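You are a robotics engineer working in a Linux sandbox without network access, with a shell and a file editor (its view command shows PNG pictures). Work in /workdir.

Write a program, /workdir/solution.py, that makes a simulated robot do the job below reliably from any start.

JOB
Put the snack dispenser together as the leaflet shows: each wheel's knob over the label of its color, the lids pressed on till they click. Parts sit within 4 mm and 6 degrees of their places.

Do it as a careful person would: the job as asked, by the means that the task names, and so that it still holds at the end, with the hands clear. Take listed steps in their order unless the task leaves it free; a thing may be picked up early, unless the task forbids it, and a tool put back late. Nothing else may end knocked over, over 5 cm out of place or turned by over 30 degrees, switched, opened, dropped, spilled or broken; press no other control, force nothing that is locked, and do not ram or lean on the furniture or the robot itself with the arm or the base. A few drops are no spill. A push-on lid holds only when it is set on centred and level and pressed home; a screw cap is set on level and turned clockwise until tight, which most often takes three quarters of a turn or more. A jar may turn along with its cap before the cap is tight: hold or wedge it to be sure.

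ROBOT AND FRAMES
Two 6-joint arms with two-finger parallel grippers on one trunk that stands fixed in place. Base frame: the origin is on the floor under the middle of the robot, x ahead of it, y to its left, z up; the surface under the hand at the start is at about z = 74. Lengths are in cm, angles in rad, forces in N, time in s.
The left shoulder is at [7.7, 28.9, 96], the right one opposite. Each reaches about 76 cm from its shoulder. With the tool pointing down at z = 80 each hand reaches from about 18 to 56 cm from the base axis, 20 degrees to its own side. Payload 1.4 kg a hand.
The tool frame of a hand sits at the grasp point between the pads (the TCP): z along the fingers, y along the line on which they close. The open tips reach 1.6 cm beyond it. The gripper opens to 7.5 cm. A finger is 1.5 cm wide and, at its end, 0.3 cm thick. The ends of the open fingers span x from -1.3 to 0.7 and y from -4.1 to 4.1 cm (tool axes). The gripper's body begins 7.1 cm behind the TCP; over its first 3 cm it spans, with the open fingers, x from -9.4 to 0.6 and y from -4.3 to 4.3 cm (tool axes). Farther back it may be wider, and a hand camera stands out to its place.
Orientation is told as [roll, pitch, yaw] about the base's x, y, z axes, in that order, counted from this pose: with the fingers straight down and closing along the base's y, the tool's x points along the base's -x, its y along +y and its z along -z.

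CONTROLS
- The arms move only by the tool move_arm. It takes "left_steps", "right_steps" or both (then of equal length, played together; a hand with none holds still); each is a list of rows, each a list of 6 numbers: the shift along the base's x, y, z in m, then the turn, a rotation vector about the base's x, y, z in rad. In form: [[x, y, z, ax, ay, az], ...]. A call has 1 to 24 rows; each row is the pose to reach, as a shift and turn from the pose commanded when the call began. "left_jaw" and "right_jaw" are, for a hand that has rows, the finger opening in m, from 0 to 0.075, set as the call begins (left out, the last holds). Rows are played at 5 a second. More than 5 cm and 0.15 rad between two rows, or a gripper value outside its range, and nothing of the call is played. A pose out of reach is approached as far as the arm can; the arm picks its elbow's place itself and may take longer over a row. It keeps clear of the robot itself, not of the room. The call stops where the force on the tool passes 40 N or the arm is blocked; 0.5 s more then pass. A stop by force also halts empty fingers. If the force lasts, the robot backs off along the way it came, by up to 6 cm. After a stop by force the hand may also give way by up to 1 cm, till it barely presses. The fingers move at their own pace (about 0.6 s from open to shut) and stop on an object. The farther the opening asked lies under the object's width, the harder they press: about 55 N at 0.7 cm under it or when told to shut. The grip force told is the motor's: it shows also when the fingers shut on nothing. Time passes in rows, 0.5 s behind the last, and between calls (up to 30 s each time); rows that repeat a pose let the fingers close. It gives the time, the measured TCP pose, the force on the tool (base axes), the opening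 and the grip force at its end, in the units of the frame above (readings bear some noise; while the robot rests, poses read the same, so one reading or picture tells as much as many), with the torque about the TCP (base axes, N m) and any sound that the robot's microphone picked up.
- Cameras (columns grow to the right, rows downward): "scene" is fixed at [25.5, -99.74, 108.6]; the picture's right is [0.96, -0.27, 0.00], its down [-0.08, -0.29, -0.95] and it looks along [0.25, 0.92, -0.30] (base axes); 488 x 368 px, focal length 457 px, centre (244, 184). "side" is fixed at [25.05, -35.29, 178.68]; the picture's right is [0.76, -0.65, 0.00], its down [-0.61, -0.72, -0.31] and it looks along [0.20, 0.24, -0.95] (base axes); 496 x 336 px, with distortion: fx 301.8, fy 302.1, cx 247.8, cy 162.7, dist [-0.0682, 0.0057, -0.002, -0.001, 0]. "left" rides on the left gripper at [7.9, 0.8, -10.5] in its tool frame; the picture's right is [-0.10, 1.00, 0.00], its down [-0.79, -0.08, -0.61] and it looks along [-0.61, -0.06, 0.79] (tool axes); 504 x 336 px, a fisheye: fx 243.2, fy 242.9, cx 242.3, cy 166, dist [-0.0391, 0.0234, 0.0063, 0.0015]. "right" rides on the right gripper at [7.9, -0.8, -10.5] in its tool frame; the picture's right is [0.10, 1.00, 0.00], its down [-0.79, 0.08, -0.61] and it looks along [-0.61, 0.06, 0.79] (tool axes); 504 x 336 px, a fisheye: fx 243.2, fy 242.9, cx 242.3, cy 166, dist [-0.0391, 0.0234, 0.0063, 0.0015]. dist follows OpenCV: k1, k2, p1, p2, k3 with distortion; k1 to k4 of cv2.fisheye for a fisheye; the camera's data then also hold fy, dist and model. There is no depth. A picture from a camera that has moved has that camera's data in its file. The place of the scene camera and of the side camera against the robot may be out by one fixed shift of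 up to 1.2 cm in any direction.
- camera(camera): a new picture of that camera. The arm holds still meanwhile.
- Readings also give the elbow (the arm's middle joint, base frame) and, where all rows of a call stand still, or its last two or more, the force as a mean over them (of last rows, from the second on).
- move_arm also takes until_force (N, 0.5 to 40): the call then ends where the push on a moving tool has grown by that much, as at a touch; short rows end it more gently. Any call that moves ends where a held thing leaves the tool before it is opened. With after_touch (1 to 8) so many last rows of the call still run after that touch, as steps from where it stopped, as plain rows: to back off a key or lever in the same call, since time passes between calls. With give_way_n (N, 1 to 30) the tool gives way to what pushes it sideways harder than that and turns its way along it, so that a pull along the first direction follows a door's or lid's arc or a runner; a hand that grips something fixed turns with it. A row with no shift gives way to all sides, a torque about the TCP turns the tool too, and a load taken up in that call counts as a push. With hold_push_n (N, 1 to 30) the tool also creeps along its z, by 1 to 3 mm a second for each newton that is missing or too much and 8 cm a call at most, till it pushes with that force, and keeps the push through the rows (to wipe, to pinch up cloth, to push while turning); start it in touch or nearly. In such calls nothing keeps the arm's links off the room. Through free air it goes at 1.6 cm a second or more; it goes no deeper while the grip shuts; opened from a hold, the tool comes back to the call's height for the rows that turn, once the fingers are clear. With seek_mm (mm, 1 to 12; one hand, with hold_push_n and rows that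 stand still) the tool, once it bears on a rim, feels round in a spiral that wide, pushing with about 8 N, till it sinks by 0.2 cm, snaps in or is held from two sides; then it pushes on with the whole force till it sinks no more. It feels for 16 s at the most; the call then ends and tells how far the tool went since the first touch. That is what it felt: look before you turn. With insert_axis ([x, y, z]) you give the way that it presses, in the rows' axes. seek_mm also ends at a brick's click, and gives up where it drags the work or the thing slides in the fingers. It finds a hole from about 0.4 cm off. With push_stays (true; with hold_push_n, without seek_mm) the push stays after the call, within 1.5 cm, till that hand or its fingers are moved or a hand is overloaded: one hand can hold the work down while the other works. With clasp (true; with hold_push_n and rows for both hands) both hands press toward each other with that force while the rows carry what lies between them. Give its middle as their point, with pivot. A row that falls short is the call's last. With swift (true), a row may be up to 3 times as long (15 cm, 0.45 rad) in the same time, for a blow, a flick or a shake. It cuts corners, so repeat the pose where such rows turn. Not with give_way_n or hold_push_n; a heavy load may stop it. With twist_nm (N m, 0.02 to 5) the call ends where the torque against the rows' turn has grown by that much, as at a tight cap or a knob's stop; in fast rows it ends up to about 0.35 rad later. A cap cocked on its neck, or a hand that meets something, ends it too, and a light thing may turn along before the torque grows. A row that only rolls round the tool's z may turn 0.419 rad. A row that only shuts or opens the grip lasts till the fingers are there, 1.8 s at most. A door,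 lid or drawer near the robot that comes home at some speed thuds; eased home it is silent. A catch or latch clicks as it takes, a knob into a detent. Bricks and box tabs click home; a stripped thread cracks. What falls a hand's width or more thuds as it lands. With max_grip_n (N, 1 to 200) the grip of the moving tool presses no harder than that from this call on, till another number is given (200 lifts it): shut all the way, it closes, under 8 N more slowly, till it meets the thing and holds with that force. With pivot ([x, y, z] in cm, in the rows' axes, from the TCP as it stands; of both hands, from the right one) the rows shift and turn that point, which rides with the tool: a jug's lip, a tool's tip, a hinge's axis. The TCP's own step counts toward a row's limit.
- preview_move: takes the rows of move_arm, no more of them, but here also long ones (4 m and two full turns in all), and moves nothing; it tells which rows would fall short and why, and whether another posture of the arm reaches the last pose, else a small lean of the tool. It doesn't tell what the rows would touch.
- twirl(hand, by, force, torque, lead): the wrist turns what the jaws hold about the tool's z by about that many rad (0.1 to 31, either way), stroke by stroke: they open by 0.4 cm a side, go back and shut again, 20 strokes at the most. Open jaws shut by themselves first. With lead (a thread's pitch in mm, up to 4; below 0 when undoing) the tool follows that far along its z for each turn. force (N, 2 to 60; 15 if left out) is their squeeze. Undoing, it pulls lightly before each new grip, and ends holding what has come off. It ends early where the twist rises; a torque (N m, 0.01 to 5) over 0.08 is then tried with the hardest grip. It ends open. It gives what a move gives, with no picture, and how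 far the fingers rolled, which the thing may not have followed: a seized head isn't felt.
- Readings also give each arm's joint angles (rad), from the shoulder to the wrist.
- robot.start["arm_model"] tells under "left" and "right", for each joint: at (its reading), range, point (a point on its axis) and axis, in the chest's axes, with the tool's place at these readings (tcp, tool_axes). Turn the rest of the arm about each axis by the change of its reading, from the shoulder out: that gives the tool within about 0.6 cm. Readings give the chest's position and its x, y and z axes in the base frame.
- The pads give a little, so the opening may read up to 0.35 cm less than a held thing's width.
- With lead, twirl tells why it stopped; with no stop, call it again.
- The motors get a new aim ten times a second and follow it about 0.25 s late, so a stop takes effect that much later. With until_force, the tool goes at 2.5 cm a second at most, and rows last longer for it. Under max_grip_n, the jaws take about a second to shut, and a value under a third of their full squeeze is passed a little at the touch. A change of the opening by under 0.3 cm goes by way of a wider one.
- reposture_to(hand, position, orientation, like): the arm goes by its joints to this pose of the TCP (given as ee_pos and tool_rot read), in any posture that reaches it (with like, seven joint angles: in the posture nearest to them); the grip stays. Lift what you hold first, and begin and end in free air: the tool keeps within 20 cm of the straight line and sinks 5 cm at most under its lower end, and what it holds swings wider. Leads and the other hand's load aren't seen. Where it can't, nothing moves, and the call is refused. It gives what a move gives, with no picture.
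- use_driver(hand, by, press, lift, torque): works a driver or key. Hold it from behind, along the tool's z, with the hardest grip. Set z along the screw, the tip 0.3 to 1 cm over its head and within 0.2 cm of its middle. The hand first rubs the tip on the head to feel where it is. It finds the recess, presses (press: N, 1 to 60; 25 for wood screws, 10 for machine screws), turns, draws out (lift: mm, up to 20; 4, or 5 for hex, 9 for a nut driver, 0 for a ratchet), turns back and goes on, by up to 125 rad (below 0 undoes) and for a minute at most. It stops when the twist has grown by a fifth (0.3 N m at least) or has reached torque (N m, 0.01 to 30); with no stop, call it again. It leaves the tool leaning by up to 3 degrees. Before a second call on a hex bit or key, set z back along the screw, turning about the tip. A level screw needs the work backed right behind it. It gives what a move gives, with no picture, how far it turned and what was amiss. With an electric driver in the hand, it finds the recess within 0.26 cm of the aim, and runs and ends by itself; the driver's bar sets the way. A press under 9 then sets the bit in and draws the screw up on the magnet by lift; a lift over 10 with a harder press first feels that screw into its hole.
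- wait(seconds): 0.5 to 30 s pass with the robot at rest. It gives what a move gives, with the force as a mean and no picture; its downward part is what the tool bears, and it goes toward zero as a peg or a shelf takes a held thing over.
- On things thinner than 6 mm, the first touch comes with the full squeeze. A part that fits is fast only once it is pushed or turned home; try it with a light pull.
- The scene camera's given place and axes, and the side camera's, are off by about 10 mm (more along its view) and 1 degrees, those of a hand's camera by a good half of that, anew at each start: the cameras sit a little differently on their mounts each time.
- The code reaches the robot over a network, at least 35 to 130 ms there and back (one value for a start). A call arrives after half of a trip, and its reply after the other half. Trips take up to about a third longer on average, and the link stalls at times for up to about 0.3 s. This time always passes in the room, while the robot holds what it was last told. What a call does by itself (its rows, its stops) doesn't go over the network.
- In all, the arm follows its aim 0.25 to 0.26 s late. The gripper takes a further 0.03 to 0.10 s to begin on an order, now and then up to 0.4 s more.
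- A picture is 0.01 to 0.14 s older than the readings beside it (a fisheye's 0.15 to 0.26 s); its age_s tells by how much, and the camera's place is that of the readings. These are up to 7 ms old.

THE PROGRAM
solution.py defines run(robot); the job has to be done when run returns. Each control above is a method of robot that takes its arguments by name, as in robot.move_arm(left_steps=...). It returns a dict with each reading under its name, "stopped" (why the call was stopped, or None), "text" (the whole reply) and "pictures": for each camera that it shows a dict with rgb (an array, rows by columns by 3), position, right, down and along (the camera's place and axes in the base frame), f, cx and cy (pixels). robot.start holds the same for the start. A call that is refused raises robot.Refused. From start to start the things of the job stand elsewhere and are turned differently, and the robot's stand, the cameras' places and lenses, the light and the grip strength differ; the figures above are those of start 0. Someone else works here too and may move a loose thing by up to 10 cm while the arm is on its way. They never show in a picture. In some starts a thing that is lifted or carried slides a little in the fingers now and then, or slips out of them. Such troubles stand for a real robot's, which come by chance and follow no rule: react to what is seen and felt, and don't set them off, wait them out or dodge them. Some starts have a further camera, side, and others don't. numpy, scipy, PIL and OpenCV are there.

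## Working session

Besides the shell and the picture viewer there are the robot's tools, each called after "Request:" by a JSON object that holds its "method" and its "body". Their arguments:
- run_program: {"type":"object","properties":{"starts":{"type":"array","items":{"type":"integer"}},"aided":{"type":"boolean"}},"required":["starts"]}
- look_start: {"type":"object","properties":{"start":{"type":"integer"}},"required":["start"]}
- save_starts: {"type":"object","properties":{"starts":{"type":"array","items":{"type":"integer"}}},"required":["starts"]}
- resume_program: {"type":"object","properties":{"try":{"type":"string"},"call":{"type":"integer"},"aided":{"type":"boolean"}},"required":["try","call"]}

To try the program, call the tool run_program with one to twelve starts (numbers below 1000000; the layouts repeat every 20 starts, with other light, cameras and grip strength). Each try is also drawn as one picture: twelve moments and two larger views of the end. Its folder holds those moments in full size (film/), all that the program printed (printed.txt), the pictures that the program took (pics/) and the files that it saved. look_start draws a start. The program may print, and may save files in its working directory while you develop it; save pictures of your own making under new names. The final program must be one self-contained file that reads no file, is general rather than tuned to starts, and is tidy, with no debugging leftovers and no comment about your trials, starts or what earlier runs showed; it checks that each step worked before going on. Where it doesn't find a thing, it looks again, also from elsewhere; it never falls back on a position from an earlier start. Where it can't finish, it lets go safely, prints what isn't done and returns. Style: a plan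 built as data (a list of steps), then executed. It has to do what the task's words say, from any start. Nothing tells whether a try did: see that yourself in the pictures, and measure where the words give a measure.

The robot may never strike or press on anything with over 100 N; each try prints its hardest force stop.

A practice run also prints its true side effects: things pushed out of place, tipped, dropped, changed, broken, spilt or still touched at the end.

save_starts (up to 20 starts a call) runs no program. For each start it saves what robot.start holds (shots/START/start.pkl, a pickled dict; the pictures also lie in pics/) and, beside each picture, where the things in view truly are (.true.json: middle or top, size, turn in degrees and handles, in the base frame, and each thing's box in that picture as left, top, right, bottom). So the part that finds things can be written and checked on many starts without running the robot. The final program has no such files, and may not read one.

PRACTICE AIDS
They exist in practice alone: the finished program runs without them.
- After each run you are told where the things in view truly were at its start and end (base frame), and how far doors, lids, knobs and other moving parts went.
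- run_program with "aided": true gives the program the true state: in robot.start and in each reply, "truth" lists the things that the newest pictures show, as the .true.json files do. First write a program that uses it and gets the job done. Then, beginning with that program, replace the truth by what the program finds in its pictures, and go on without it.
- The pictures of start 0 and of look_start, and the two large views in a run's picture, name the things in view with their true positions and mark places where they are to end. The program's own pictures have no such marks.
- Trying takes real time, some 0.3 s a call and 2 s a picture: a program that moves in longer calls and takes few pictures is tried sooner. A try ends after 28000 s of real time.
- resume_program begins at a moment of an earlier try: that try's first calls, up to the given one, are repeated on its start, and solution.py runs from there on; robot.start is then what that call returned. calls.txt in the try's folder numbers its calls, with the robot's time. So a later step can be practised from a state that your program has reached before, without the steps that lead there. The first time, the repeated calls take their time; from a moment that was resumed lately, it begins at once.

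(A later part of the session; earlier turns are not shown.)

View /workdir/runs/025_start303/film.png

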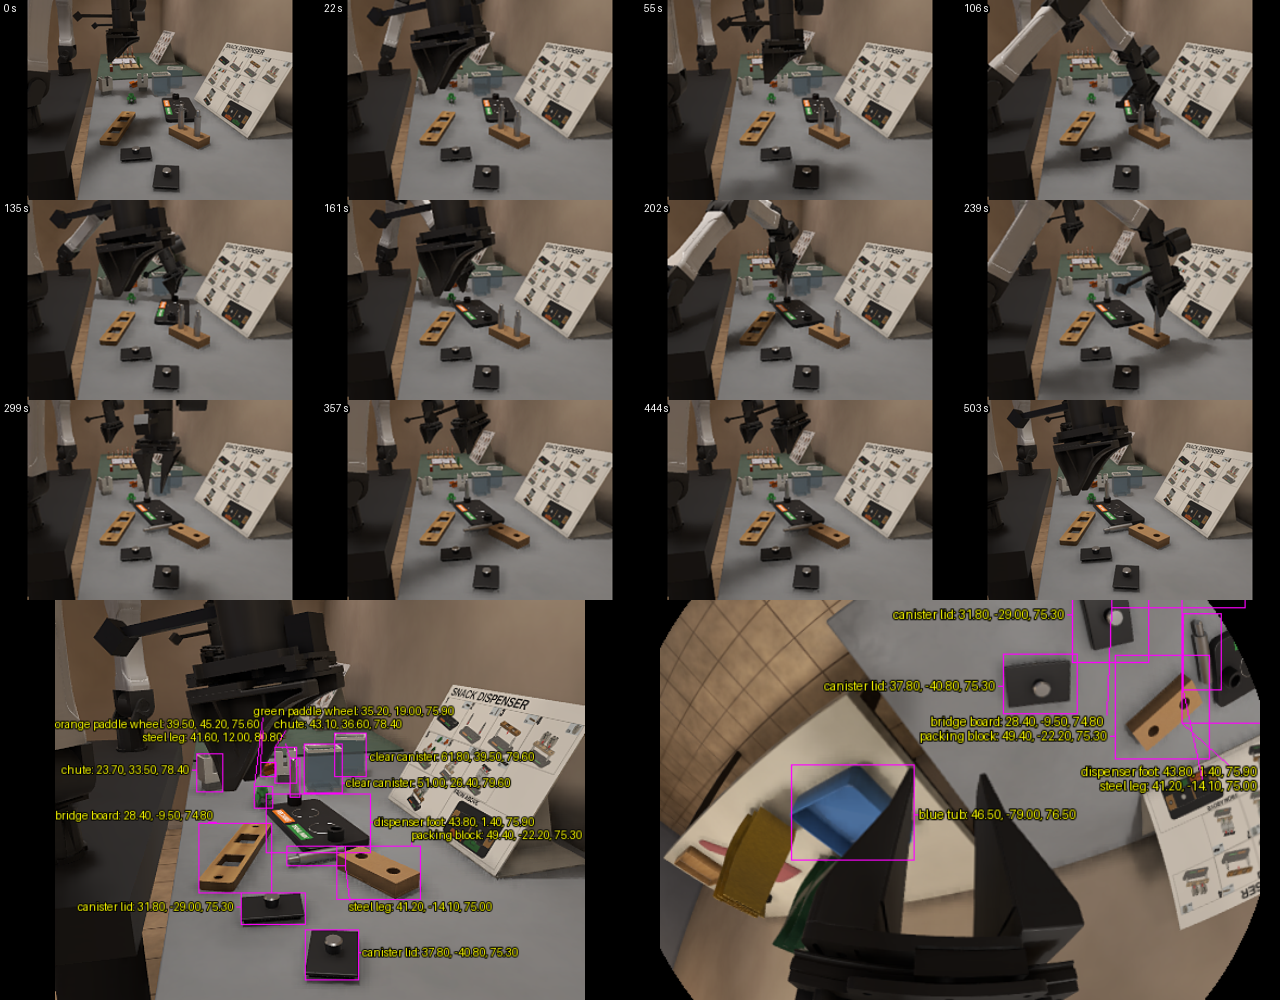

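```bash
cd /workdir/runs; awk '/DROPPING leg/{f=1} f' 025_start206/log.txt | grep -v "^   t" | grep -E "DROP|FIND leg|SHOTS|SURVEY|VERDICT (leg|ora|gre)|GRIP|TROUBLE|SET_DOWN|INSERT" | cut -c1-220 | head -80
```

```text
DROPPING leg [ 56.47 -14.86  79.2 ] #154
TROUBLE the leg is no longer in the hand ['fit', 'g', 'insert', 'travel', 'lose'] #155
SHOTS 16 [[57.0, -11.0, 74.0]] [390s]
   VERDICT leg(46,-26,-95) 0.09 71/37 54/34 67/34 57/32 57/31 53/28! 66/22 67/21 49/13! 63/10!
   VERDICT ora(73,31,-169) 0.09 54/34 68/34 63/31 67/26 61/26 53/24! 51/23! 50/20! 44/19! 43/17!
   VERDICT gre(49,18,87) 0.14 63/59 69/55 63/47 67/47 58/46 67/41 62/37 57/34 63/33 57/26 47/12! 60/10!
  FIND leg 0.09 NO 100 7s ['0.07leg(46,-26,-97)', '-0.10leg(37,-3,166)', '-0.13leg(94,15,105)']
  FIND leg 0.07 NO 17 11s ['0.07leg(46,-26,-97)', '0.06leg(54,-14,84 LYING)', '0.05leg(54,-15,85 LYING)']
  FIND leg 0.04 NO 100 6s ['0.07leg(46,-26,-97)', '-0.10leg(37,-3,166)', '-0.13leg(94,15,105)']
SHOTS 10 [[67.0, -66.0, 76.0], [55.0, -18.0, 76.0], [81.0, -66.0, 76.0]] [479s]
   VERDICT leg(46,-26,-95) 0.09 68/48 65/42 50/28! 68/27 67/18
   VERDICT ora(73,31,-169) -0.07 44/20! 49/18!
   VERDICT gre(49,18,87) 0.07 69/36 56/26
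  FIND leg 0.09 NO 100 9s ['0.09leg(46,-26,-96)', '-0.08leg(37,-3,166)', '-0.13leg(94,15,135)']
   VERDICT ora(73,31,-169) 0.10 68/34 63/31 66/27 61/26 52/24! 53/24! 43/18! 44/20! 48/18! 44/19!
  FIND leg 0.07 NO 19 13s ['0.09leg(46,-26,-96)', '0.00leg(56,-15,79 LYING)', '-0.02leg(54,-15,88 LYING)']
  FIND leg 0.04 NO 100 8s ['0.09leg(46,-26,-96)', '-0.08leg(37,-3,166)', '-0.13leg(94,15,-45)']
SHOTS 10 [[81.0, -66.0, 76.0], [55.0, -18.0, 76.0], [66.0, -66.0, 76.0]] [584s]
   VERDICT leg(46,-26,-95) 0.09 63/48 67/42 52/28! 68/27 70/18
   VERDICT ora(73,31,-169) -0.04 49/18! 58/13!
   VERDICT gre(49,18,87) 0.01 55/26
  FIND leg 0.09 NO 100 8s ['0.09leg(46,-26,-96)', '-0.10leg(37,-3,166)', '-0.13leg(94,15,-105)']
   VERDICT ora(73,31,-169) 0.10 68/34 63/31 66/27 61/26 52/24! 52/24! 42/18! 48/18! 44/19! 59/13!
   VERDICT gre(49,18,87) 0.13 69/55 62/59 64/47 67/41 58/46 62/37 63/33 55/26 56/26 48/12!
  FIND leg 0.07 NO 18 14s ['0.09leg(46,-26,-96)', '0.01leg(54,-14,86 LYING)', '-0.01leg(70,-70,8 LYING)']
  FIND leg 0.04 NO 100 8s ['0.09leg(46,-26,-96)', '-0.10leg(37,-3,166)', '-0.13leg(94,15,-105)']
SHOTS 10 [[81.0, -66.0, 76.0], [55.0, -18.0, 76.0], [66.0, -66.0, 76.0]] [686s]
   VERDICT leg(46,-26,-95) 0.09 67/49 66/42 50/28! 65/27 67/18
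   VERDICT ora(73,31,-169) -0.08 45/20! 44/18!
   VERDICT gre(49,18,87) 0.06 67/36 56/26
  FIND leg 0.09 NO 100 9s ['0.10leg(46,-26,-97)', '-0.11leg(37,-3,166)', '-0.13leg(94,15,105)']
   VERDICT ora(73,31,-170) 0.10 68/34 63/31 67/26 61/26 52/24! 52/24! 43/18! 43/18! 44/20! 44/19!
  FIND leg 0.07 NO 19 14s ['0.10leg(46,-26,-97)', '-0.01leg(54,-14,90 LYING)', '-0.02leg(81,-14,99 LYING)']
  FIND leg 0.04 NO 100 8s ['0.10leg(46,-26,-97)', '-0.11leg(37,-3,166)', '-0.13leg(94,15,90)']
TROUBLE not found: leg ['run', 'run', 'execute', 'survey', 'survey'] #294
SURVEY pics 43-88 foo(47,-6,166)[-1 14  0] lea(88,-8,-90) blo(45,-29,-97)[ 2 13  0] chu(44,26,-127)[-5 14  0] chu(41,36,-130)[-6 13  0] can(69,15,-160)[-3 16  0] can(57,31,60)[-6 15  0] lid(57,-29,-141)[ 2 15  0] lid(55,
SHOTS 18 [[57.0, -11.0, 74.0], [73.0, 31.0, 74.0]] [802s]
   VERDICT leg(46,-26,-95) 0.08 64/34 57/34 68/34 57/32 58/31 48/28! 67/23 66/21 69/17 59/14!
   VERDICT ora(73,31,-169) 0.08 61/40 61/35 66/34 57/34 67/34 55/28 66/26 60/25 51/24! 41/22! 53/20! 42/19! 45/17! 63/14
   VERDICT gre(49,18,87) 0.12 66/62 68/47 66/47 55/46 68/41 61/36 55/34 63/33 54/26 67/26 58/22 64/15 48/14!
  FIND leg 0.09 NO 100 8s ['0.06leg(46,-26,-98)', '-0.14leg(94,16,135)', '-0.15leg(37,-3,166)']
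  FIND leg 0.07 NO 21 13s ['0.06leg(46,-26,-98)', '0.05leg(54,-15,89 LYING)', '0.05leg(54,-14,94 LYING)']
  FIND leg 0.04 NO 100 7s ['0.06leg(46,-26,-98)', '-0.14leg(94,16,135)', '-0.15leg(37,-3,166)']
SHOTS 8 [[66.0, -66.0, 76.0], [82.0, -66.0, 76.0], [74.0, -66.0, 76.0]] [871s]
   VERDICT leg(46,-26,-95) -0.01 51/28!
   VERDICT ora(73,31,-169) -0.06 46/17!
   VERDICT gre(49,18,87) 0.01 55/26
  FIND leg 0.09 NO 100 7s ['0.03leg(46,-26,-97)', '-0.11leg(37,-3,166)', '-0.13leg(45,-33,-97)']
   VERDICT ora(73,31,-169) 0.11 62/40 67/34 68/34 62/35 65/26 61/25 54/28 45/17! 44/18! 63/14
   VERDICT gre(49,18,86) 0.13 67/61 66/47 69/40 60/38 53/26! 57/25 66/26 59/21 48/14!
  FIND leg 0.07 NO 22 13s ['0.03leg(46,-26,-97)', '0.02leg(54,-15,93 LYING)', '-0.02leg(51,-69,-27 LYING)']
  FIND leg 0.04 NO 100 7s ['0.03leg(46,-26,-97)', '-0.14leg(45,-33,-97)', '-0.14leg(37,-3,165)']
SHOTS 8 [[66.0, -66.0, 76.0], [82.0, -66.0, 76.0], [74.0, -66.0, 76.0]] [940s]
   VERDICT ora(73,31,-169) -0.05 48/17!
   VERDICT gre(49,18,86) 0.01 55/26
  FIND leg 0.09 NO 100 7s ['0.03leg(46,-26,-97)', '-0.13leg(37,-3,165)', '-0.14leg(45,-33,-97)']
   VERDICT ora(73,31,-169) 0.11 62/40 67/34 68/34 62/35 65/26 61/25 54/28 45/17! 47/18! 63/14
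   VERDICT gre(49,18,86) 0.13 67/61 66/47 69/40 60/38 53/26! 56/25 66/26 59/21 47/14!
  FIND leg 0.07 NO 16 12s ['0.03leg(46,-26,-97)', '0.02leg(54,-15,91 LYING)', '-0.03leg(60,-71,173 LYING)']
  FIND leg 0.04 NO 100 7s ['0.03leg(46,-26,-97)', '-0.13leg(37,-3,165)', '-0.13leg(45,-33,-97)']
SHOTS 8 [[92.0, -31.0, 76.0], [66.0, -66.0, 76.0], [82.0, -66.0, 76.0]] [1011s]
   VERDICT ora(73,31,-169) -0.07 43/18!
   VERDICT gre(49,18,86) 0.00 55/26
  FIND leg 0.09 NO 100 7s ['0.03leg(46,-26,-97)', '-0.08leg(94,-31,-75)', '-0.08leg(94,-31,180)']
   VERDICT ora(73,31,-169) 0.11 62/40 67/34 68/34 62/35 65/26 61/25 54/28 44/18! 45/17! 63/14
   VERDICT gre(50,18,86) 0.13 67/61 66/47 69/40 60/38 53/26! 55/25 66/26 59/21 48/14!
  FIND leg 0.07 NO 21 13s ['0.03leg(46,-26,-98)', '0.03leg(55,-15,87 LYING)', '-0.01leg(50,-69,7 LYING)']
  FIND leg 0.04 NO 100 7s ['0.03leg(46,-26,-98)', '-0.08leg(94,-31,-90)', '-0.08leg(94,-31,-30)']
TROUBLE not found: leg ['run', 'run', 'execute', 'survey', 'survey'] #417
SURVEY pics 89-130 foo(47,-6,165)[-1 14  0] lea(88,-8,-90) blo(45,-29,-97)[ 3 14  0] chu(44,26,-127)[-4 14  0] chu(41,36,-130)[-5 14  0] can(69,15,-160)[-2 16  0] can(57,31,60)[-5 15  0] lid(57,-28,-141)[ 3 15  0] lid(55
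SHOTS 18 [[57.0, -11.0, 74.0], [73.0, 31.0, 74.0]] [1121s]
   VERDICT ora(73,31,-169) 0.09 62/40 64/34 56/34 66/34 62/32 63/26 61/25 53/23! 52/22! 43/22! 50/20! 41/19! 44/18!
   VERDICT gre(50,18,86) 0.14 65/61 64/59 67/48 65/47 56/45 65/40 62/37 56/34 62/33 56/26 57/19 67/15 48/11!
  FIND leg 0.09 NO 100 8s ['0.09leg(46,-26,-97)', '-0.11leg(94,15,-45)', '-0.12leg(95,15,30)']
   VERDICT leg(46,-26,-97) 0.09 70/37 65/34 55/34 59/33 59/31 67/31 49/28! 65/21 68/17 68/11 71/10 76/11
  FIND leg 0.07 YES 4 0s ['0.09leg(46,-26,-97)', '-0.16leg(37,-3,165)', '-0.18leg(45,-33,-97)']
  FIND leg 0.07 NO 17 13s ['0.08leg(46,-26,-97)', '0.04leg(54,-15,90 LYING)', '-0.03leg(54,-15,89 LYING)']
  FIND leg 0.04 NO 100 7s ['0.08leg(46,-26,-97)', '-0.10leg(94,15,-135)', '-0.10leg(94,15,15)']
SHOTS 8 [[66.0, -66.0, 76.0], [55.0, -17.0, 76.0], [93.0, -65.0, 76.0]] [1197s]
   VERDICT leg(46,-26,-97) 0.07 64/38 52/28! 65/27 66/19
```

View /workdir/runs/025_start206/film.png

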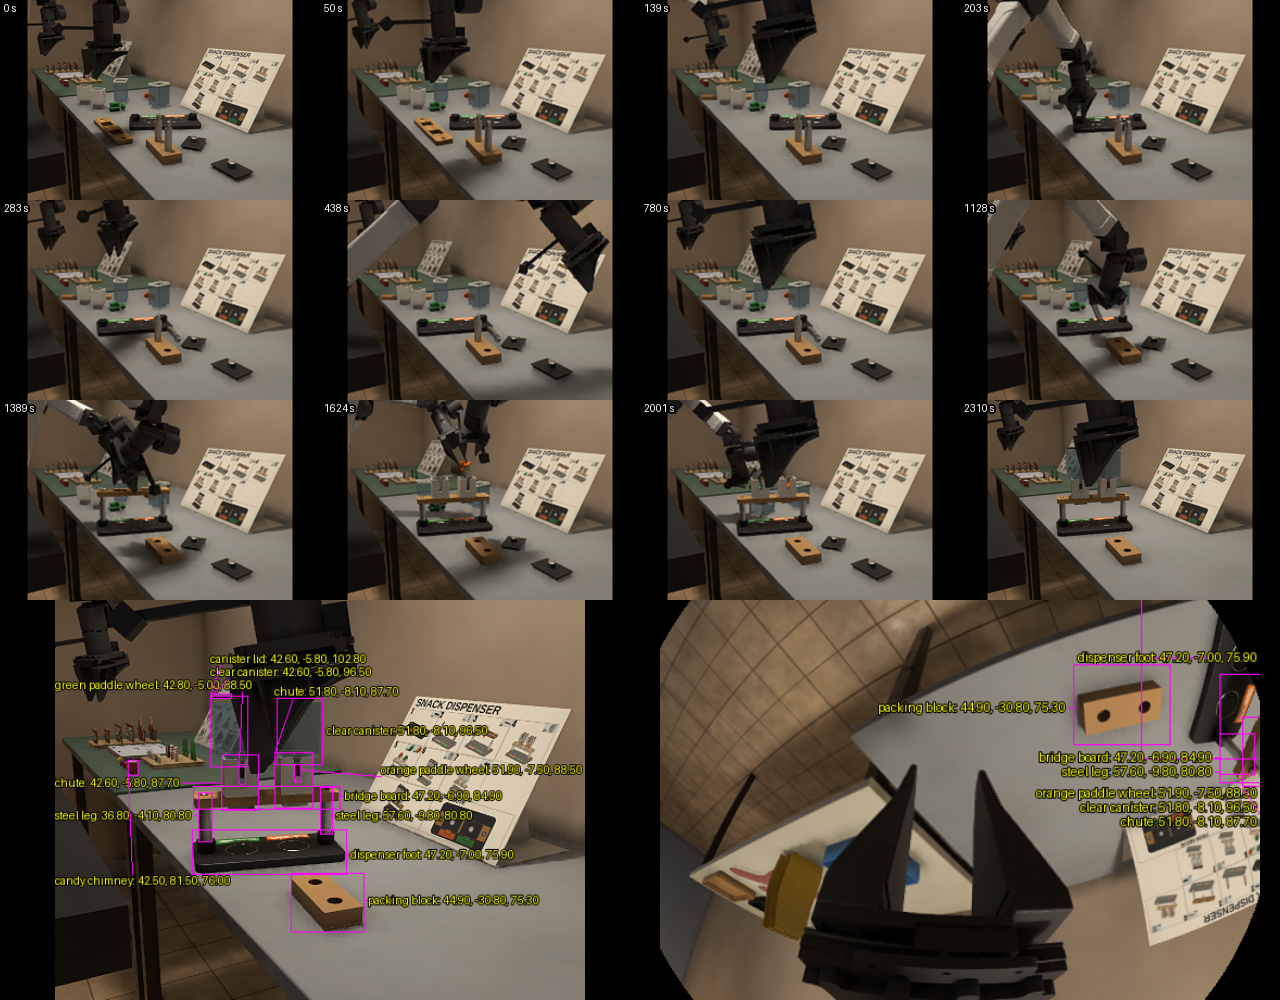

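View /workdir/runs/025_start301/film.png

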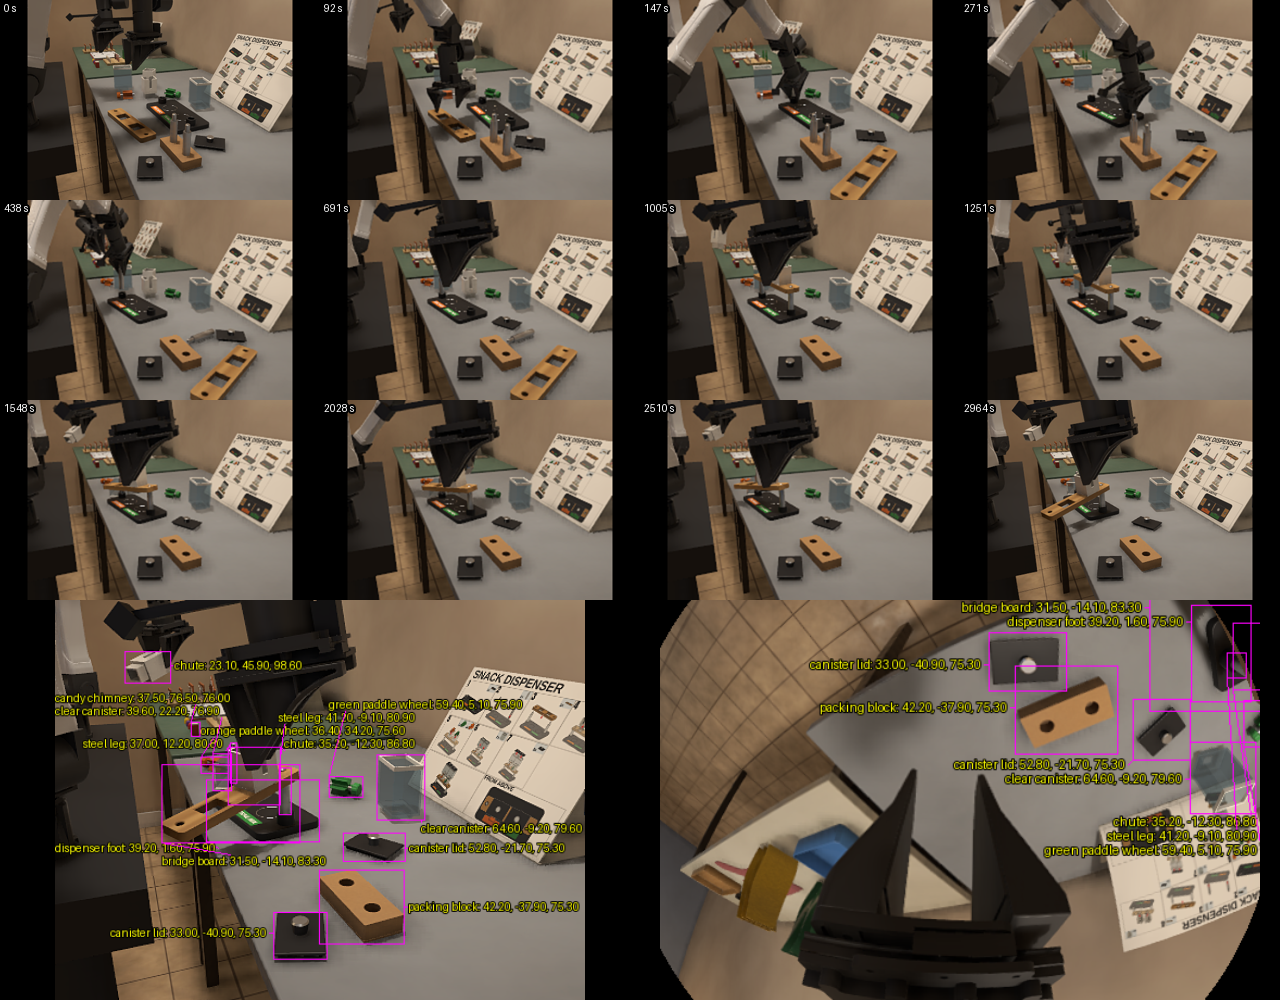

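```bash
cd /workdir/runs; grep "WILL DROP" 025*/log.txt; awk '/DROPPING chute/{f=1} f' 025_start301/log.txt | head -14 | cut -c1-200; echo; awk '/DROPPING leg/{f=1} f' 025_start301/log.txt | grep -v "^   t" | grep -E "DROP|FIND leg|SHOTS|VERDICT (leg)|GRIP|TROUBLE|SET_DOWN|INSERT|LOOK.*close_in" | cut -c1-200 | head -48; head -5 025_start301/calls.txt | cut -c1-300; ls 025_start301/pics | head -4; cat 025_start301/pics/$(ls 025_start301/pics | grep json | sed -n 20p) | cut -c1-600
```

```text
025_start206/log.txt:WILL DROP [['bridge', 0], ['canister', 1], ['leg', 0]]
025_start301/log.txt:WILL DROP [['chute', 1], ['lid', 0], ['leg', 0]]
025_start302/log.txt:WILL DROP [['green', 0], ['lid', 0], ['bridge', 0]]
025_start303/log.txt:WILL DROP [['chute', 1], ['canister', 1], ['leg', 1]]
DROPPING chute [41.68  2.82 87.41] #648
   t966 #649 l n3 jaw7.1  at[41.59  2.42 94.54] off[-1.3 -0.1 -1.1] F[ 1. -1.  1.] w7.11 rel[ -1.   11.3  41.3  -3.5   2.7 -10.6] 
FORGET chu(41,3,-86) by lose [1076s #649]
TROUBLE the chute is no longer in the hand ['fit', 'g', 'insert', 'travel', 'lose'] #649
   t970 #650 l n17 jaw3.0  at[27.13 48.14 99.98] off[ 1.3  1.4 -0.2] F[2. 3. 1.] w5.59 
   t975 #653 l n15 jaw3.0  at[ 36.94  14.18 101.96] off[-0.7  1.6 -0.3] F[-2.  2. -2.] w5.59 
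   t978 #656 l n10 jaw3.0  at[46.98 16.08 99.97] off[-0.2  0.8 -0.3] F[-6.  2. -4.] w5.59 
   t979 #657 l n1   at[ 47.    16.07 100.  ] off[-0.   0.7  0. ] F[-1.  0.  0.] w5.59 
   t982 #659 l n9 jaw3.0  at[46.95 36.   99.85] off[-0.6 -0.1 -1.4] F[ 2. -0. -1.] w5.59 
   t986 #662 l n10 jaw3.0  at[34.05 42.07 97.95] off[ 0.5  0.7 -0.6] F[3. 1. 1.] w5.59 
   t990 #665 l n15 jaw3.0  at[30.05 30.02 96.92] off[ 0.5  0.1 -0.8] F[ 3. -0.  0.] w5.59 
   t996 #668 l n20 jaw3.0  at[41.54 18.88 95.05] off[-1.5  1.6  0.2] F[-4.  1. -2.] w5.59 
   t999 #671 l n6 jaw3.0  at[41.51 18.83 95.  ] off[-1.8  1.1 -0.4] F[-4.  1. -1.] w5.59 
   t1005 #674 l n22 jaw3.0  at[26.99 47.86 99.91] off[-0.1 -1.3 -0.9] F[ 3.  2. -0.] w5.59 

DROPPING leg [ 52.45 -13.11  78.5 ] #205
TROUBLE the leg is no longer in the hand ['fit', 'g', 'insert', 'travel', 'lose'] #206
SHOTS 16 [[51.0, -8.0, 74.0]] [477s]
   VERDICT leg(42,-35,-87) 0.10 68/35 62/29 79/24 59/20 70/11
  FIND leg 0.09 NO 100 8s ['0.09leg(42,-35,-87)', '-0.08leg(44,-13,-76)', '-0.16leg(43,-42,-87)']
   VERDICT leg(48,-34,10 LYING) 0.07 64/43 53/41 61/39 61/35 53/34 74/26 63/25 70/24 58/25 64/24 71/23 70/21 42/19!
  FIND leg 0.07 YES 20 11s ['0.09leg(42,-35,-87)', '0.07leg(48,-34,18 LYING)', '0.06leg(49,-33,10 LYING)']
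GRIP leg(42,-35,-87) right z[ 0.35  0.35 -0.87] p[0. 0. 7.] w2.0 [516s #255]
  LOOK 73 r close_in bri81/153 blo83/126 lid72/104 lid59/70 can60/129 leg66/61 leg49/50 
  LOOK 74 r close_in bri81/128 blo81/135 lid64/120 lid55/73 can62/63 leg71/63 leg49/51 
  LOOK 75 r close_in bri80/120 blo79/135 lid64/138 lid53/69 can72/32 leg77/62 leg46/50! 
INSERT leg right -1 [545s #270]
GRIP leg(48,-34,4 LYING) right z[0.87 0.   0.5 ] p[-1.11  0.    6.99] w2.0 [592s #296]
  LOOK 84 r close_in foo76/91 bri80/138 blo87/13 lid56/100 can55/128 chu69/75 chu50/34! gre68/40 leg61/65[22.3  5.9  1.   0.4  0.8 -1.8] 
TROUBLE the leg is not where it was ['carry_out', 'lift', 'g', 'grip', 'close_in'] #301
SHOTS 14 [[50.0, -33.0, 74.0]] [661s]
   VERDICT leg(38,8,-1 s-1) 0.12 64/32 69/31 72/31 65/28 62/26 60/25
  FIND leg 0.09 NO 99 7s ['-0.14leg(43,-42,-87)', '-0.20leg(42,-35,-87)', '-0.22leg(44,-13,-76)']
   VERDICT leg(58,-31,-29 LYING) 0.12 63/48 66/48 60/42 67/39 69/37 59/36 66/30 71/29 70/25 70/23 73/22 74/22
  FIND leg 0.07 YES 12 11s ['0.12leg(58,-31,-18 LYING)', '0.02leg(48,-34,173 LYING)', '0.02leg(48,-34,162 LYING)']
TROUBLE no way to get at the leg ['run', 'execute', 'fit_all', 'fit', 'make_room'] #346
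SHOTS 12 [] [733s]
   VERDICT leg(38,8,-1 s-1) 0.12 66/32 72/31 70/31 63/28 62/26 60/25
   VERDICT leg(58,-31,-37 LYING) 0.10 62/42 63/40 68/36 60/36 64/30 71/29 68/25 70/23 72/22 72/22
TROUBLE no way to get at the leg ['run', 'execute', 'fit_all', 'fit', 'make_room'] #382
SHOTS 12 [] [771s]
   VERDICT leg(38,8,-1 s-1) 0.13 72/31 69/32 67/31 65/28 61/26 62/25
   VERDICT leg(58,-31,-30 LYING) 0.12 68/42 65/40 69/37 60/36 59/31 70/29 65/23 63/24 70/22 70/22
GRIP lid(62,-35,-30) right z[ 0.43  0.25 -0.87] p[-0.29 -0.17  2.99] w2.1 [775s #418]
  LOOK 123 r close_in bri79/113 lid71/132 can56/227 leg79/35[ 0.1  1.5  0.3  0.1 -0.  -0.1] 
  LOOK 124 r close_in bri78/113 lid61/143 can56/224 leg74/41 
  LOOK 125 r close_in bri78/97 lid45/138[ 0.8 -1.1 -0.   0.1  0.   0. ] can53/192 leg74/42 
SET_DOWN lid right [ 34.2  -25.61] -97 [793s #436]
DROPPING lid [ 53.42 -22.21  77.61] #437
TROUBLE the lid is no longer in the hand ['carry_out', 'g', 'set_down', 'travel', 'lose'] #438
SHOTS 16 [[51.0, -22.0, 74.0]] [856s]
   VERDICT leg(38,8,-1 s-1) 0.11 73/31 61/31 67/31 63/28 58/26 61/26
   VERDICT leg(58,-31,68 LYING) 0.12 66/44 65/42 68/40 63/37 60/36 84/34 64/35 72/30 69/29 71/29 72/24 69/23 73/22 76/22
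GRIP leg(58,-31,68 LYING) right z[ 0.87  0.   -0.5 ] p[-1.11 -0.    6.51] w2.0 [863s #487]
  LOOK 143 r close_in foo75/111 bri82/148 blo87/55 lid61/118[ 1.5  1.3  0.   0.  -0.   0.4] can51/113 chu74/84 chu49/21! gre68/41 leg68/67[ 2.3  0.4  0.1 -0.1  0.1  0.1] 
  LOOK 144 r close_in foo72/99 bri79/135 blo86/51 lid57/115 can46/91 chu74/77 chu67/27 gre67/41 leg68/69 
  LOOK 145 r close_in foo68/67 bri80/115 blo86/46 lid56/109 can46/84! chu70/58 chu67/10 gre71/41 leg62/65 
INSERT leg right 1 [881s #504]
GRIP bri(50,-50,-151) right z[-0.5   0.   -0.87] p[ 0.48 -0.    2.04] w5.6 [924s #535]
  LOOK 154 r close_in foo69/101 bri80/164 blo84/118 lid50/63 lid56/65 can52/10! can58/71 chu71/42 chu55/32 gre60/27 leg67/21 leg60/29 
  LOOK 155 r close_in foo68/90 bri79/168 blo83/110 lid58/37[-0.9  1.5  0.   0.  -0.   0.4] lid53/55 can60/55 chu70/49 chu59/33 gre55/27 leg64/23 leg56/30 
  LOOK 156 r close_in foo67/86 bri74/160 blo75/99 lid59/26 lid54/52 can66/49 chu70/55 chu59/21 gre58/27 leg70/14 leg65/30 
INSERT bridge right 0 [941s #550]
1 3.1 s move_arm
2 4.0 s move_arm
3 7.6 s move_arm
4 8.5 s move_arm
5 8.6 s camera
000_left.json
000_left.png
000_right.json
000_right.png
{"position": [32.13, -6.04, 88.04], "right": [0.9499, 0.3084, -0.0512], "down": [0.242, -0.6218, 0.7449], "along": [0.1979, -0.7199, -0.6653], "f": 243.2, "cx": 242.3, "cy": 166.0, "fy": 242.9, "dist": [-0.0391, 0.0234, 0.0063, 0.0015], "model": "fisheye", "age_s": 0.231}
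```

```bash
cd /workdir/runs; awk '/DROPPING/{f=1} f' 025_start302/log.txt | grep -v "^   t" | grep -E "DROP|FIND|SHOTS|VERDICT (foo|bri|leg)|FORGET" | cut -c1-200 | head -24; awk '/DROPPING chute/{f=1} f' 025_start301/log.txt | grep -E "VERDICT foo|STOP|FORGET foo" | cut -c1-200 | head; cd ../dev; cat sh.py; grep -E "^SURVEY" ../runs/025_start302/log.txt | cut -c1-30
```

```text
DROPPING bridge [36.84 -6.43 88.18] #205
FORGET bri(38,-6,86) by lose [389s #206]
SHOTS 16 [[38.0, -6.0, 74.0]] [458s]
   VERDICT foo(42,-4,-92) -0.04 47/306! 46/286!
FORGET foo(42,-4,-92) by check [458s #255]
  FIND foot 0.09 NO 26 4s ['-0.06foo(43,-3,-90)', '-0.07foo(43,-5,-105)', '-0.11foo(44,-3,-75)']
  FIND leg 0.09 NO 98 7s ['-0.14leg(46,-31,106)', '-0.17leg(48,-37,106)', '-0.22leg(95,21,120)']
  FIND bridge 0.09 NO 27 4s ['0.04bri(37,-5,-94)', '0.03bri(37,-6,-94)', '0.03bri(37,-5,86)']
  FIND foot 0.07 NO 11 9s ['-0.06foo(41,-4,-90)', '-0.06foo(42,-4,-92)', '-0.07foo(42,-4,89)']
   VERDICT leg(42,7,-126) 0.09 66/56 62/52 59/48 55/37 65/37 58/37 55/35 52/32 49/32! 60/25
  FIND leg 0.07 YES 23 13s ['0.09leg(43,7,-126)', '0.09leg(42,7,129)', '0.08leg(42,-15,142)']
   VERDICT leg(41,-15,131) 0.07 61/50 57/46 61/45 55/43 59/41 58/40 51/34! 49/32! 56/30 55/26 63/24 55/23! 45/16!
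  FIND leg 0.07 YES 26 13s ['0.07leg(41,-15,131)', '0.07leg(42,-15,-177)', '0.07leg(41,-15,-179)']
   VERDICT bri(37,-6,-94) 0.21 77/231 85/236 79/196 79/154 82/153 84/183 69/152 84/120 83/142 82/65 83/30
  FIND bridge 0.07 YES 2 2s ['0.21bri(37,-6,-94)', '0.21bri(37,-6,86)']
   VERDICT foo(42,-4,-92) 0.08 64/132 68/118 61/114 68/137 71/105 71/112 68/98 68/99 65/95 63/89 80/55 87/49 71/19 59/46! 66/50 69/15!
  FIND foot 0.04 YES 44 6s ['0.08foo(42,-4,-92)', '0.08foo(42,-4,-92)', '0.03foo(42,-4,-92)']
FORGET foo(42,-4,-92) by find [534s #255]
SHOTS 12 [[47.0, 9.0, 76.0], [47.0, -17.0, 76.0], [70.0, -25.0, 76.0]] [599s]
   VERDICT leg(42,7,-127) 0.06 58/56 60/50 54/50 54/49 71/48 52/41
   VERDICT leg(42,-15,131) 0.08 57/58 64/53 57/37 61/36 59/34 50/27! 53/25!
   VERDICT bri(37,-6,-94) 0.21 84/172 82/148 80/132 76/113 83/111 86/91 75/90 85/89 82/32
   VERDICT foo(42,-4,-92) 0.12 70/149 72/134 72/130 68/118 60/116 70/105 71/113 65/95 68/99 68/98 73/86 77/72 74/71 76/70 73/69 80/54 83/55 87/49 56/49! 59/47! 71/19 69/15! 69/14!
  FIND foot 0.09 YES 11 4s ['0.12foo(42,-4,-92)', '0.12foo(42,-4,-92)', '0.12foo(42,-4,-92)']
   VERDICT foo(41,-2,-76) 0.10 69/220 62/208 64/188 68/175 79/155 76/159 75/160 41/149! 41/149! 73/120 65/64 59/42! 60/43! 86/22
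   VERDICT foo(41,-2,-76) 0.04 71/73 63/64 70/11!
   VERDICT foo(41,-2,-76) 0.02 63/64
   VERDICT foo(41,-2,-76) 0.01 60/62
   VERDICT foo(41,-2,-76) 0.10 69/221 65/189 62/206 69/175 78/159 78/160 74/160 39/150! 42/149! 73/121 63/65 57/44! 60/42! 77/29 74/24 86/24 82/13
   VERDICT foo(41,-2,-76) -0.10 41/80! 42/78!
FORGET foo(41,-2,-76) by check [1779s #816]
STOP [[0.3, 0.44, -0.08, 1.25, 0.71, -1.75], [-0.03, 0.39, 0.09, 1.33, 0.7, -1.87]] [ 0.1   0.42 -0.05  1.36  0.86 -1.85]
import sys,glob,cv2,numpy as np
run=glob.glob(f'/workdir/runs/{sys.argv[1]}*')[0]; ims=[]
for k in sys.argv[2:]:
    f=glob.glob(f'{run}/v{int(k):03d}_*')[0]; im=cv2.imread(f); im=im[60:,140:-140] if len(sys.argv)>3 else im
    if len(sys.argv)>6: im=cv2.resize(im,None,fx=.66,fy=.66,interpolation=cv2.INTER_AREA)
    cv2.putText(im,f.split('/')[-1][:-4],(5,18),0,.6,(255,255,0),2); ims.append(im)
n=1 if len(ims)==1 else 2 if len(ims)<=4 else 3
ims+=[np.zeros_like(ims[0])]*(-len(ims)%n)
cv2.imwrite('/workdir/v/a.png',np.vstack([np.hstack(ims[i:i+n]) for i in range(0,len(ims),n)]))
SURVEY pics 1-12 foo(53,-11,-1
SURVEY pics 53-104 lea(80,-17,
SURVEY pics 105-162 lea(80,-17
SURVEY pics 163-220 lea(80,-17
SURVEY pics 221-278 lea(80,-17
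SURVEY pics 279-334 lea(80,-17
SURVEY pics 335-394 lea(80,-17
```

```bash
cd /workdir/runs; grep -n -B8 -A3 "left the tool" 022_start101/log.txt | cut -c1-330; grep -E "^(GRIP|INSERT|SET_DOWN|TROUBLE)" 022_start101/log.txt | cut -c1-60 | head -30; python3 -c "import mujoco" ; python3 -c "import pybullet"; cd ../dev; python3 sh.py 025_start206 49 50 57 58
```

```text
73-   t118 r n1   at[ 42.51 -41.44  81.29] off[ 0.7 -0.1  0.7] F[ 1. -0. -0.] w3.98 
74-   t119 r n1   at[ 42.43 -41.36  81.28] off[ 0.   0.6 -0.1] F[ 4. -0. -0.] w3.98 
75-   t120 r n1   at[ 42.51 -41.44  81.45] off[0.2 0.4 0.3] F[-4.  0. -0.] w3.98 
76-   t122 r n4 jaw0.0  at[ 42.56 -41.43  81.48] off[0.7 0.5 0.6] F[-0.  0.  0.] w1.88 
77-   t124 r n6   at[ 42.55 -41.29  84.79] off[ 0.6  1.9 -1.3] F[-1. -1. -3.] w1.88 
78-  LOOK 24 r lift blo83/80 lid81/46 lid64/89 leg66/60 leg71/62
79-INSERT leg right 1 [150s]
80-STOP [[-0.29, 0.42, 0.23, 0.68, -0.23, 0.67], [0.29, 0.57, -0.02, 0.7, -0.01, 0.04]] [-0.46  0.34 -0.07  1.01 -0.17  0.43]
81:   t127 r n19   at[ 40.53 -48.39  96.06] off[ -71.4 -305.7   95.2] R67 F[-1.  0. -2.] w0.0 ['stopped in row 9 (right hand): the held thing left the tool; the commanded pose is now the measured one', 'stopped in row 9 (right hand): the held thing left the tool; the commanded pose is now the measured one']
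82-TROUBLE the right arm was stopped on its way
83-scene [('dispenser foot', [40.3, -10.0, 75.9], -46.0, 0), ('bridge board', [25.7, 27.7, 0.8], 96.0, 0), ('steel leg', [42.1, -34.4, 79.6], -87.0, 0), ('chute', [55.2, 23.6, 78.4], 55.0, 0), ('orange paddle wheel', [40.1, 11.4, 75.6], -101.0, 0), ('clear canister', [64.6, -9.2, 79.6], 82.0, 0), ('steel leg', [45.3, -47.3, 75.0
84-left [('dispenser foot', [40.3, -10.0, 75.9], -46.0, 0), ('bridge board', [25.7, 27.7, 0.8], 96.0, 0), ('steel leg', [42.1, -34.4, 79.6], -87.0, 0), ('chute', [55.2, 23.6, 78.4], 55.0, 0), ('orange paddle wheel', [40.1, 11.4, 75.6], -101.0, 0), ('clear canister', [64.6, -9.2, 79.6], 82.0, 0), ('steel leg', [45.3, -47.3, 75.0]
GRIP bridge left at[ 34.72 -15.37] z[-0.5   0.   -0.87] p[ 0
SET_DOWN bridge left [26.61 26.24] 87 [64s]
GRIP foot right at[ 51.98 -14.05] z[-0.35  0.35 -0.87] p[-10
GRIP leg right at[ 42.46 -41.43] z[ 0.3   0.17 -0.94] p[0. 0
INSERT leg right 1 [150s]
TROUBLE the right arm was stopped on its wayTraceback (most recent call last):
  File "<string>", line 1, in <module>
    import pybullet
ModuleNotFoundError: No module named 'pybullet'
```

View /workdir/v/a.png

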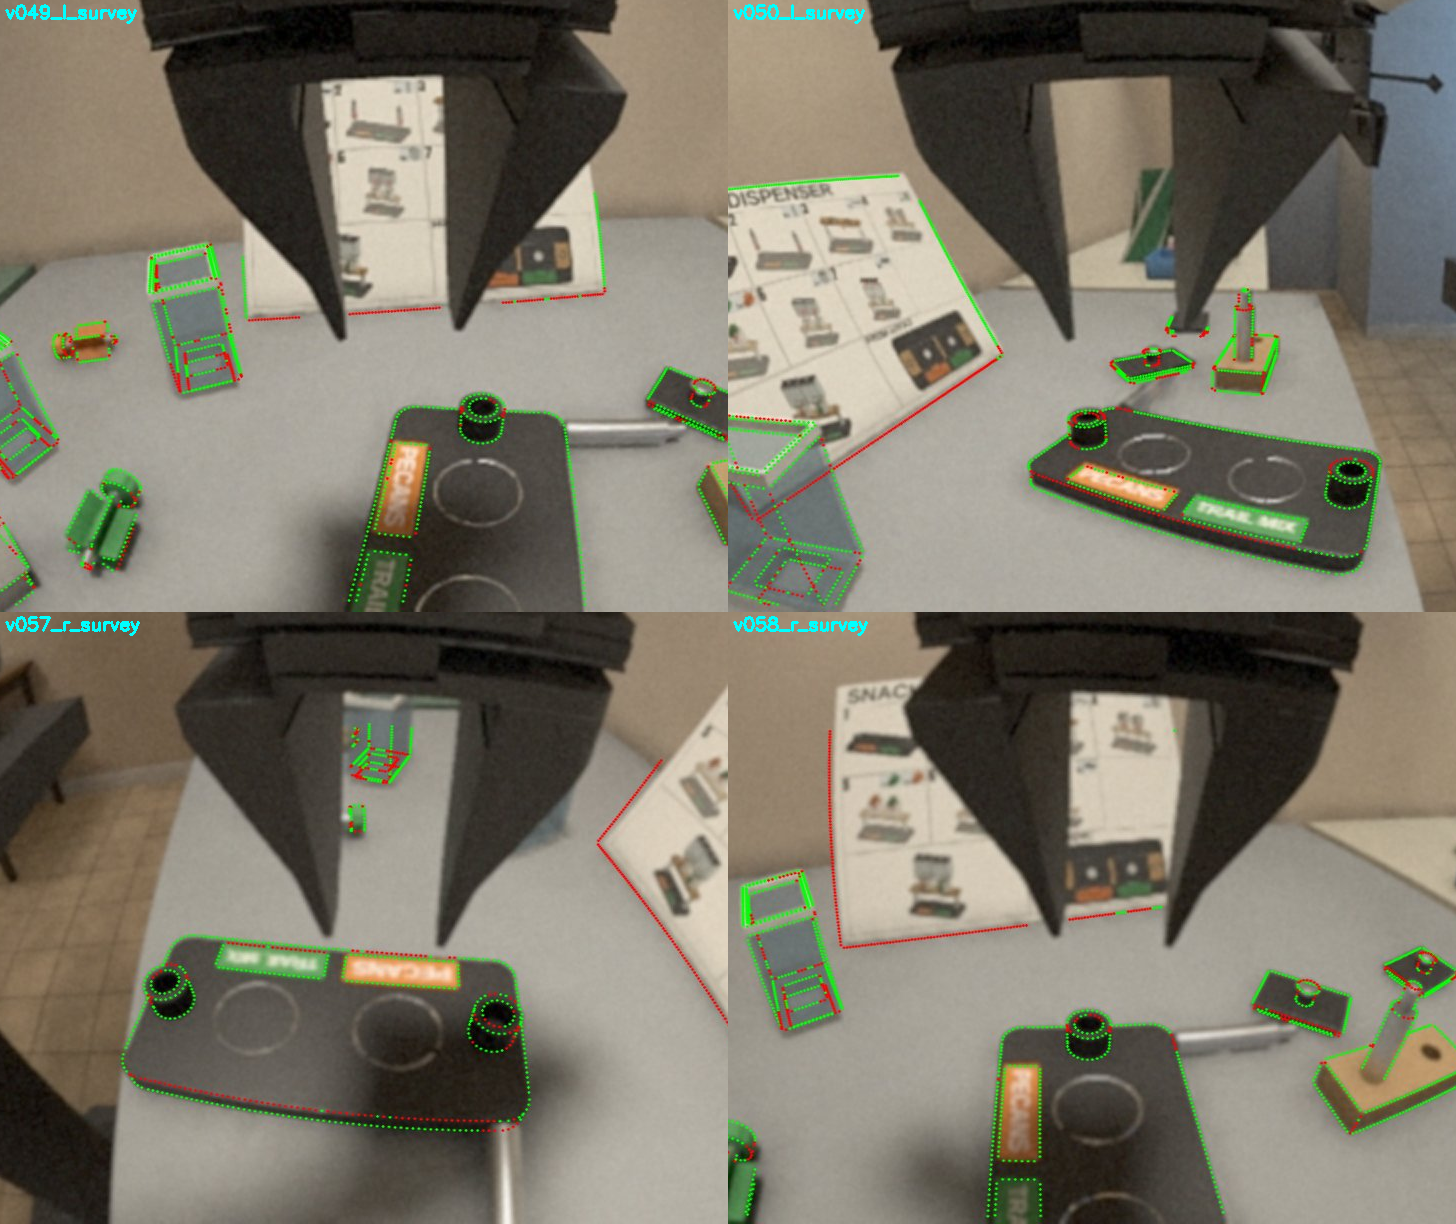

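Request:
{"method": "save_starts", "body": {"starts": [206,301,302,303]}}

```text
shots/206: start.pkl, pics/000_scene.true.json, pics/000_right.true.json, pics/000_left.true.json, pics/000_side.true.json
shots/301: start.pkl, pics/000_scene.true.json, pics/000_right.true.json, pics/000_left.true.json, pics/000_side.true.json
shots/302: start.pkl, pics/000_scene.true.json, pics/000_right.true.json, pics/000_left.true.json, pics/000_side.true.json
shots/303: start.pkl, pics/000_scene.true.json, pics/000_right.true.json, pics/000_left.true.json, pics/000_side.true.json
```

```bash
cd /workdir/runs; ls 025_start206/pics | sed -n '1,24p' | tr '\n' ' '; ls 025_start206/pics | wc -l; grep -c camera 025_start206/calls.txt; cat ../dev/lib.py; ls 025_start206 | grep -v '^v[0-9]'
```

```text
000_left.json 000_left.png 000_right.json 000_right.png 000_scene.json 000_scene.png 000_side.json 000_side.png 003_left.json 003_left.png 007_left.json 007_left.png 010_left.json 010_left.png 014_left.json 014_left.png 017_left.json 017_left.png 021_left.json 021_left.png 024_right.json 024_right.png 028_right.json 028_right.png 792
392
import pickle,glob,time,sys,os
exec(''.join(open(f).read() for f in sorted(glob.glob('/workdir/dev/src/[1-9]*.py'))))
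exec(open('/workdir/dev/tools.py').read())
calls.txt
film
film.png
log.txt
pics
printed.txt
solution.py
```

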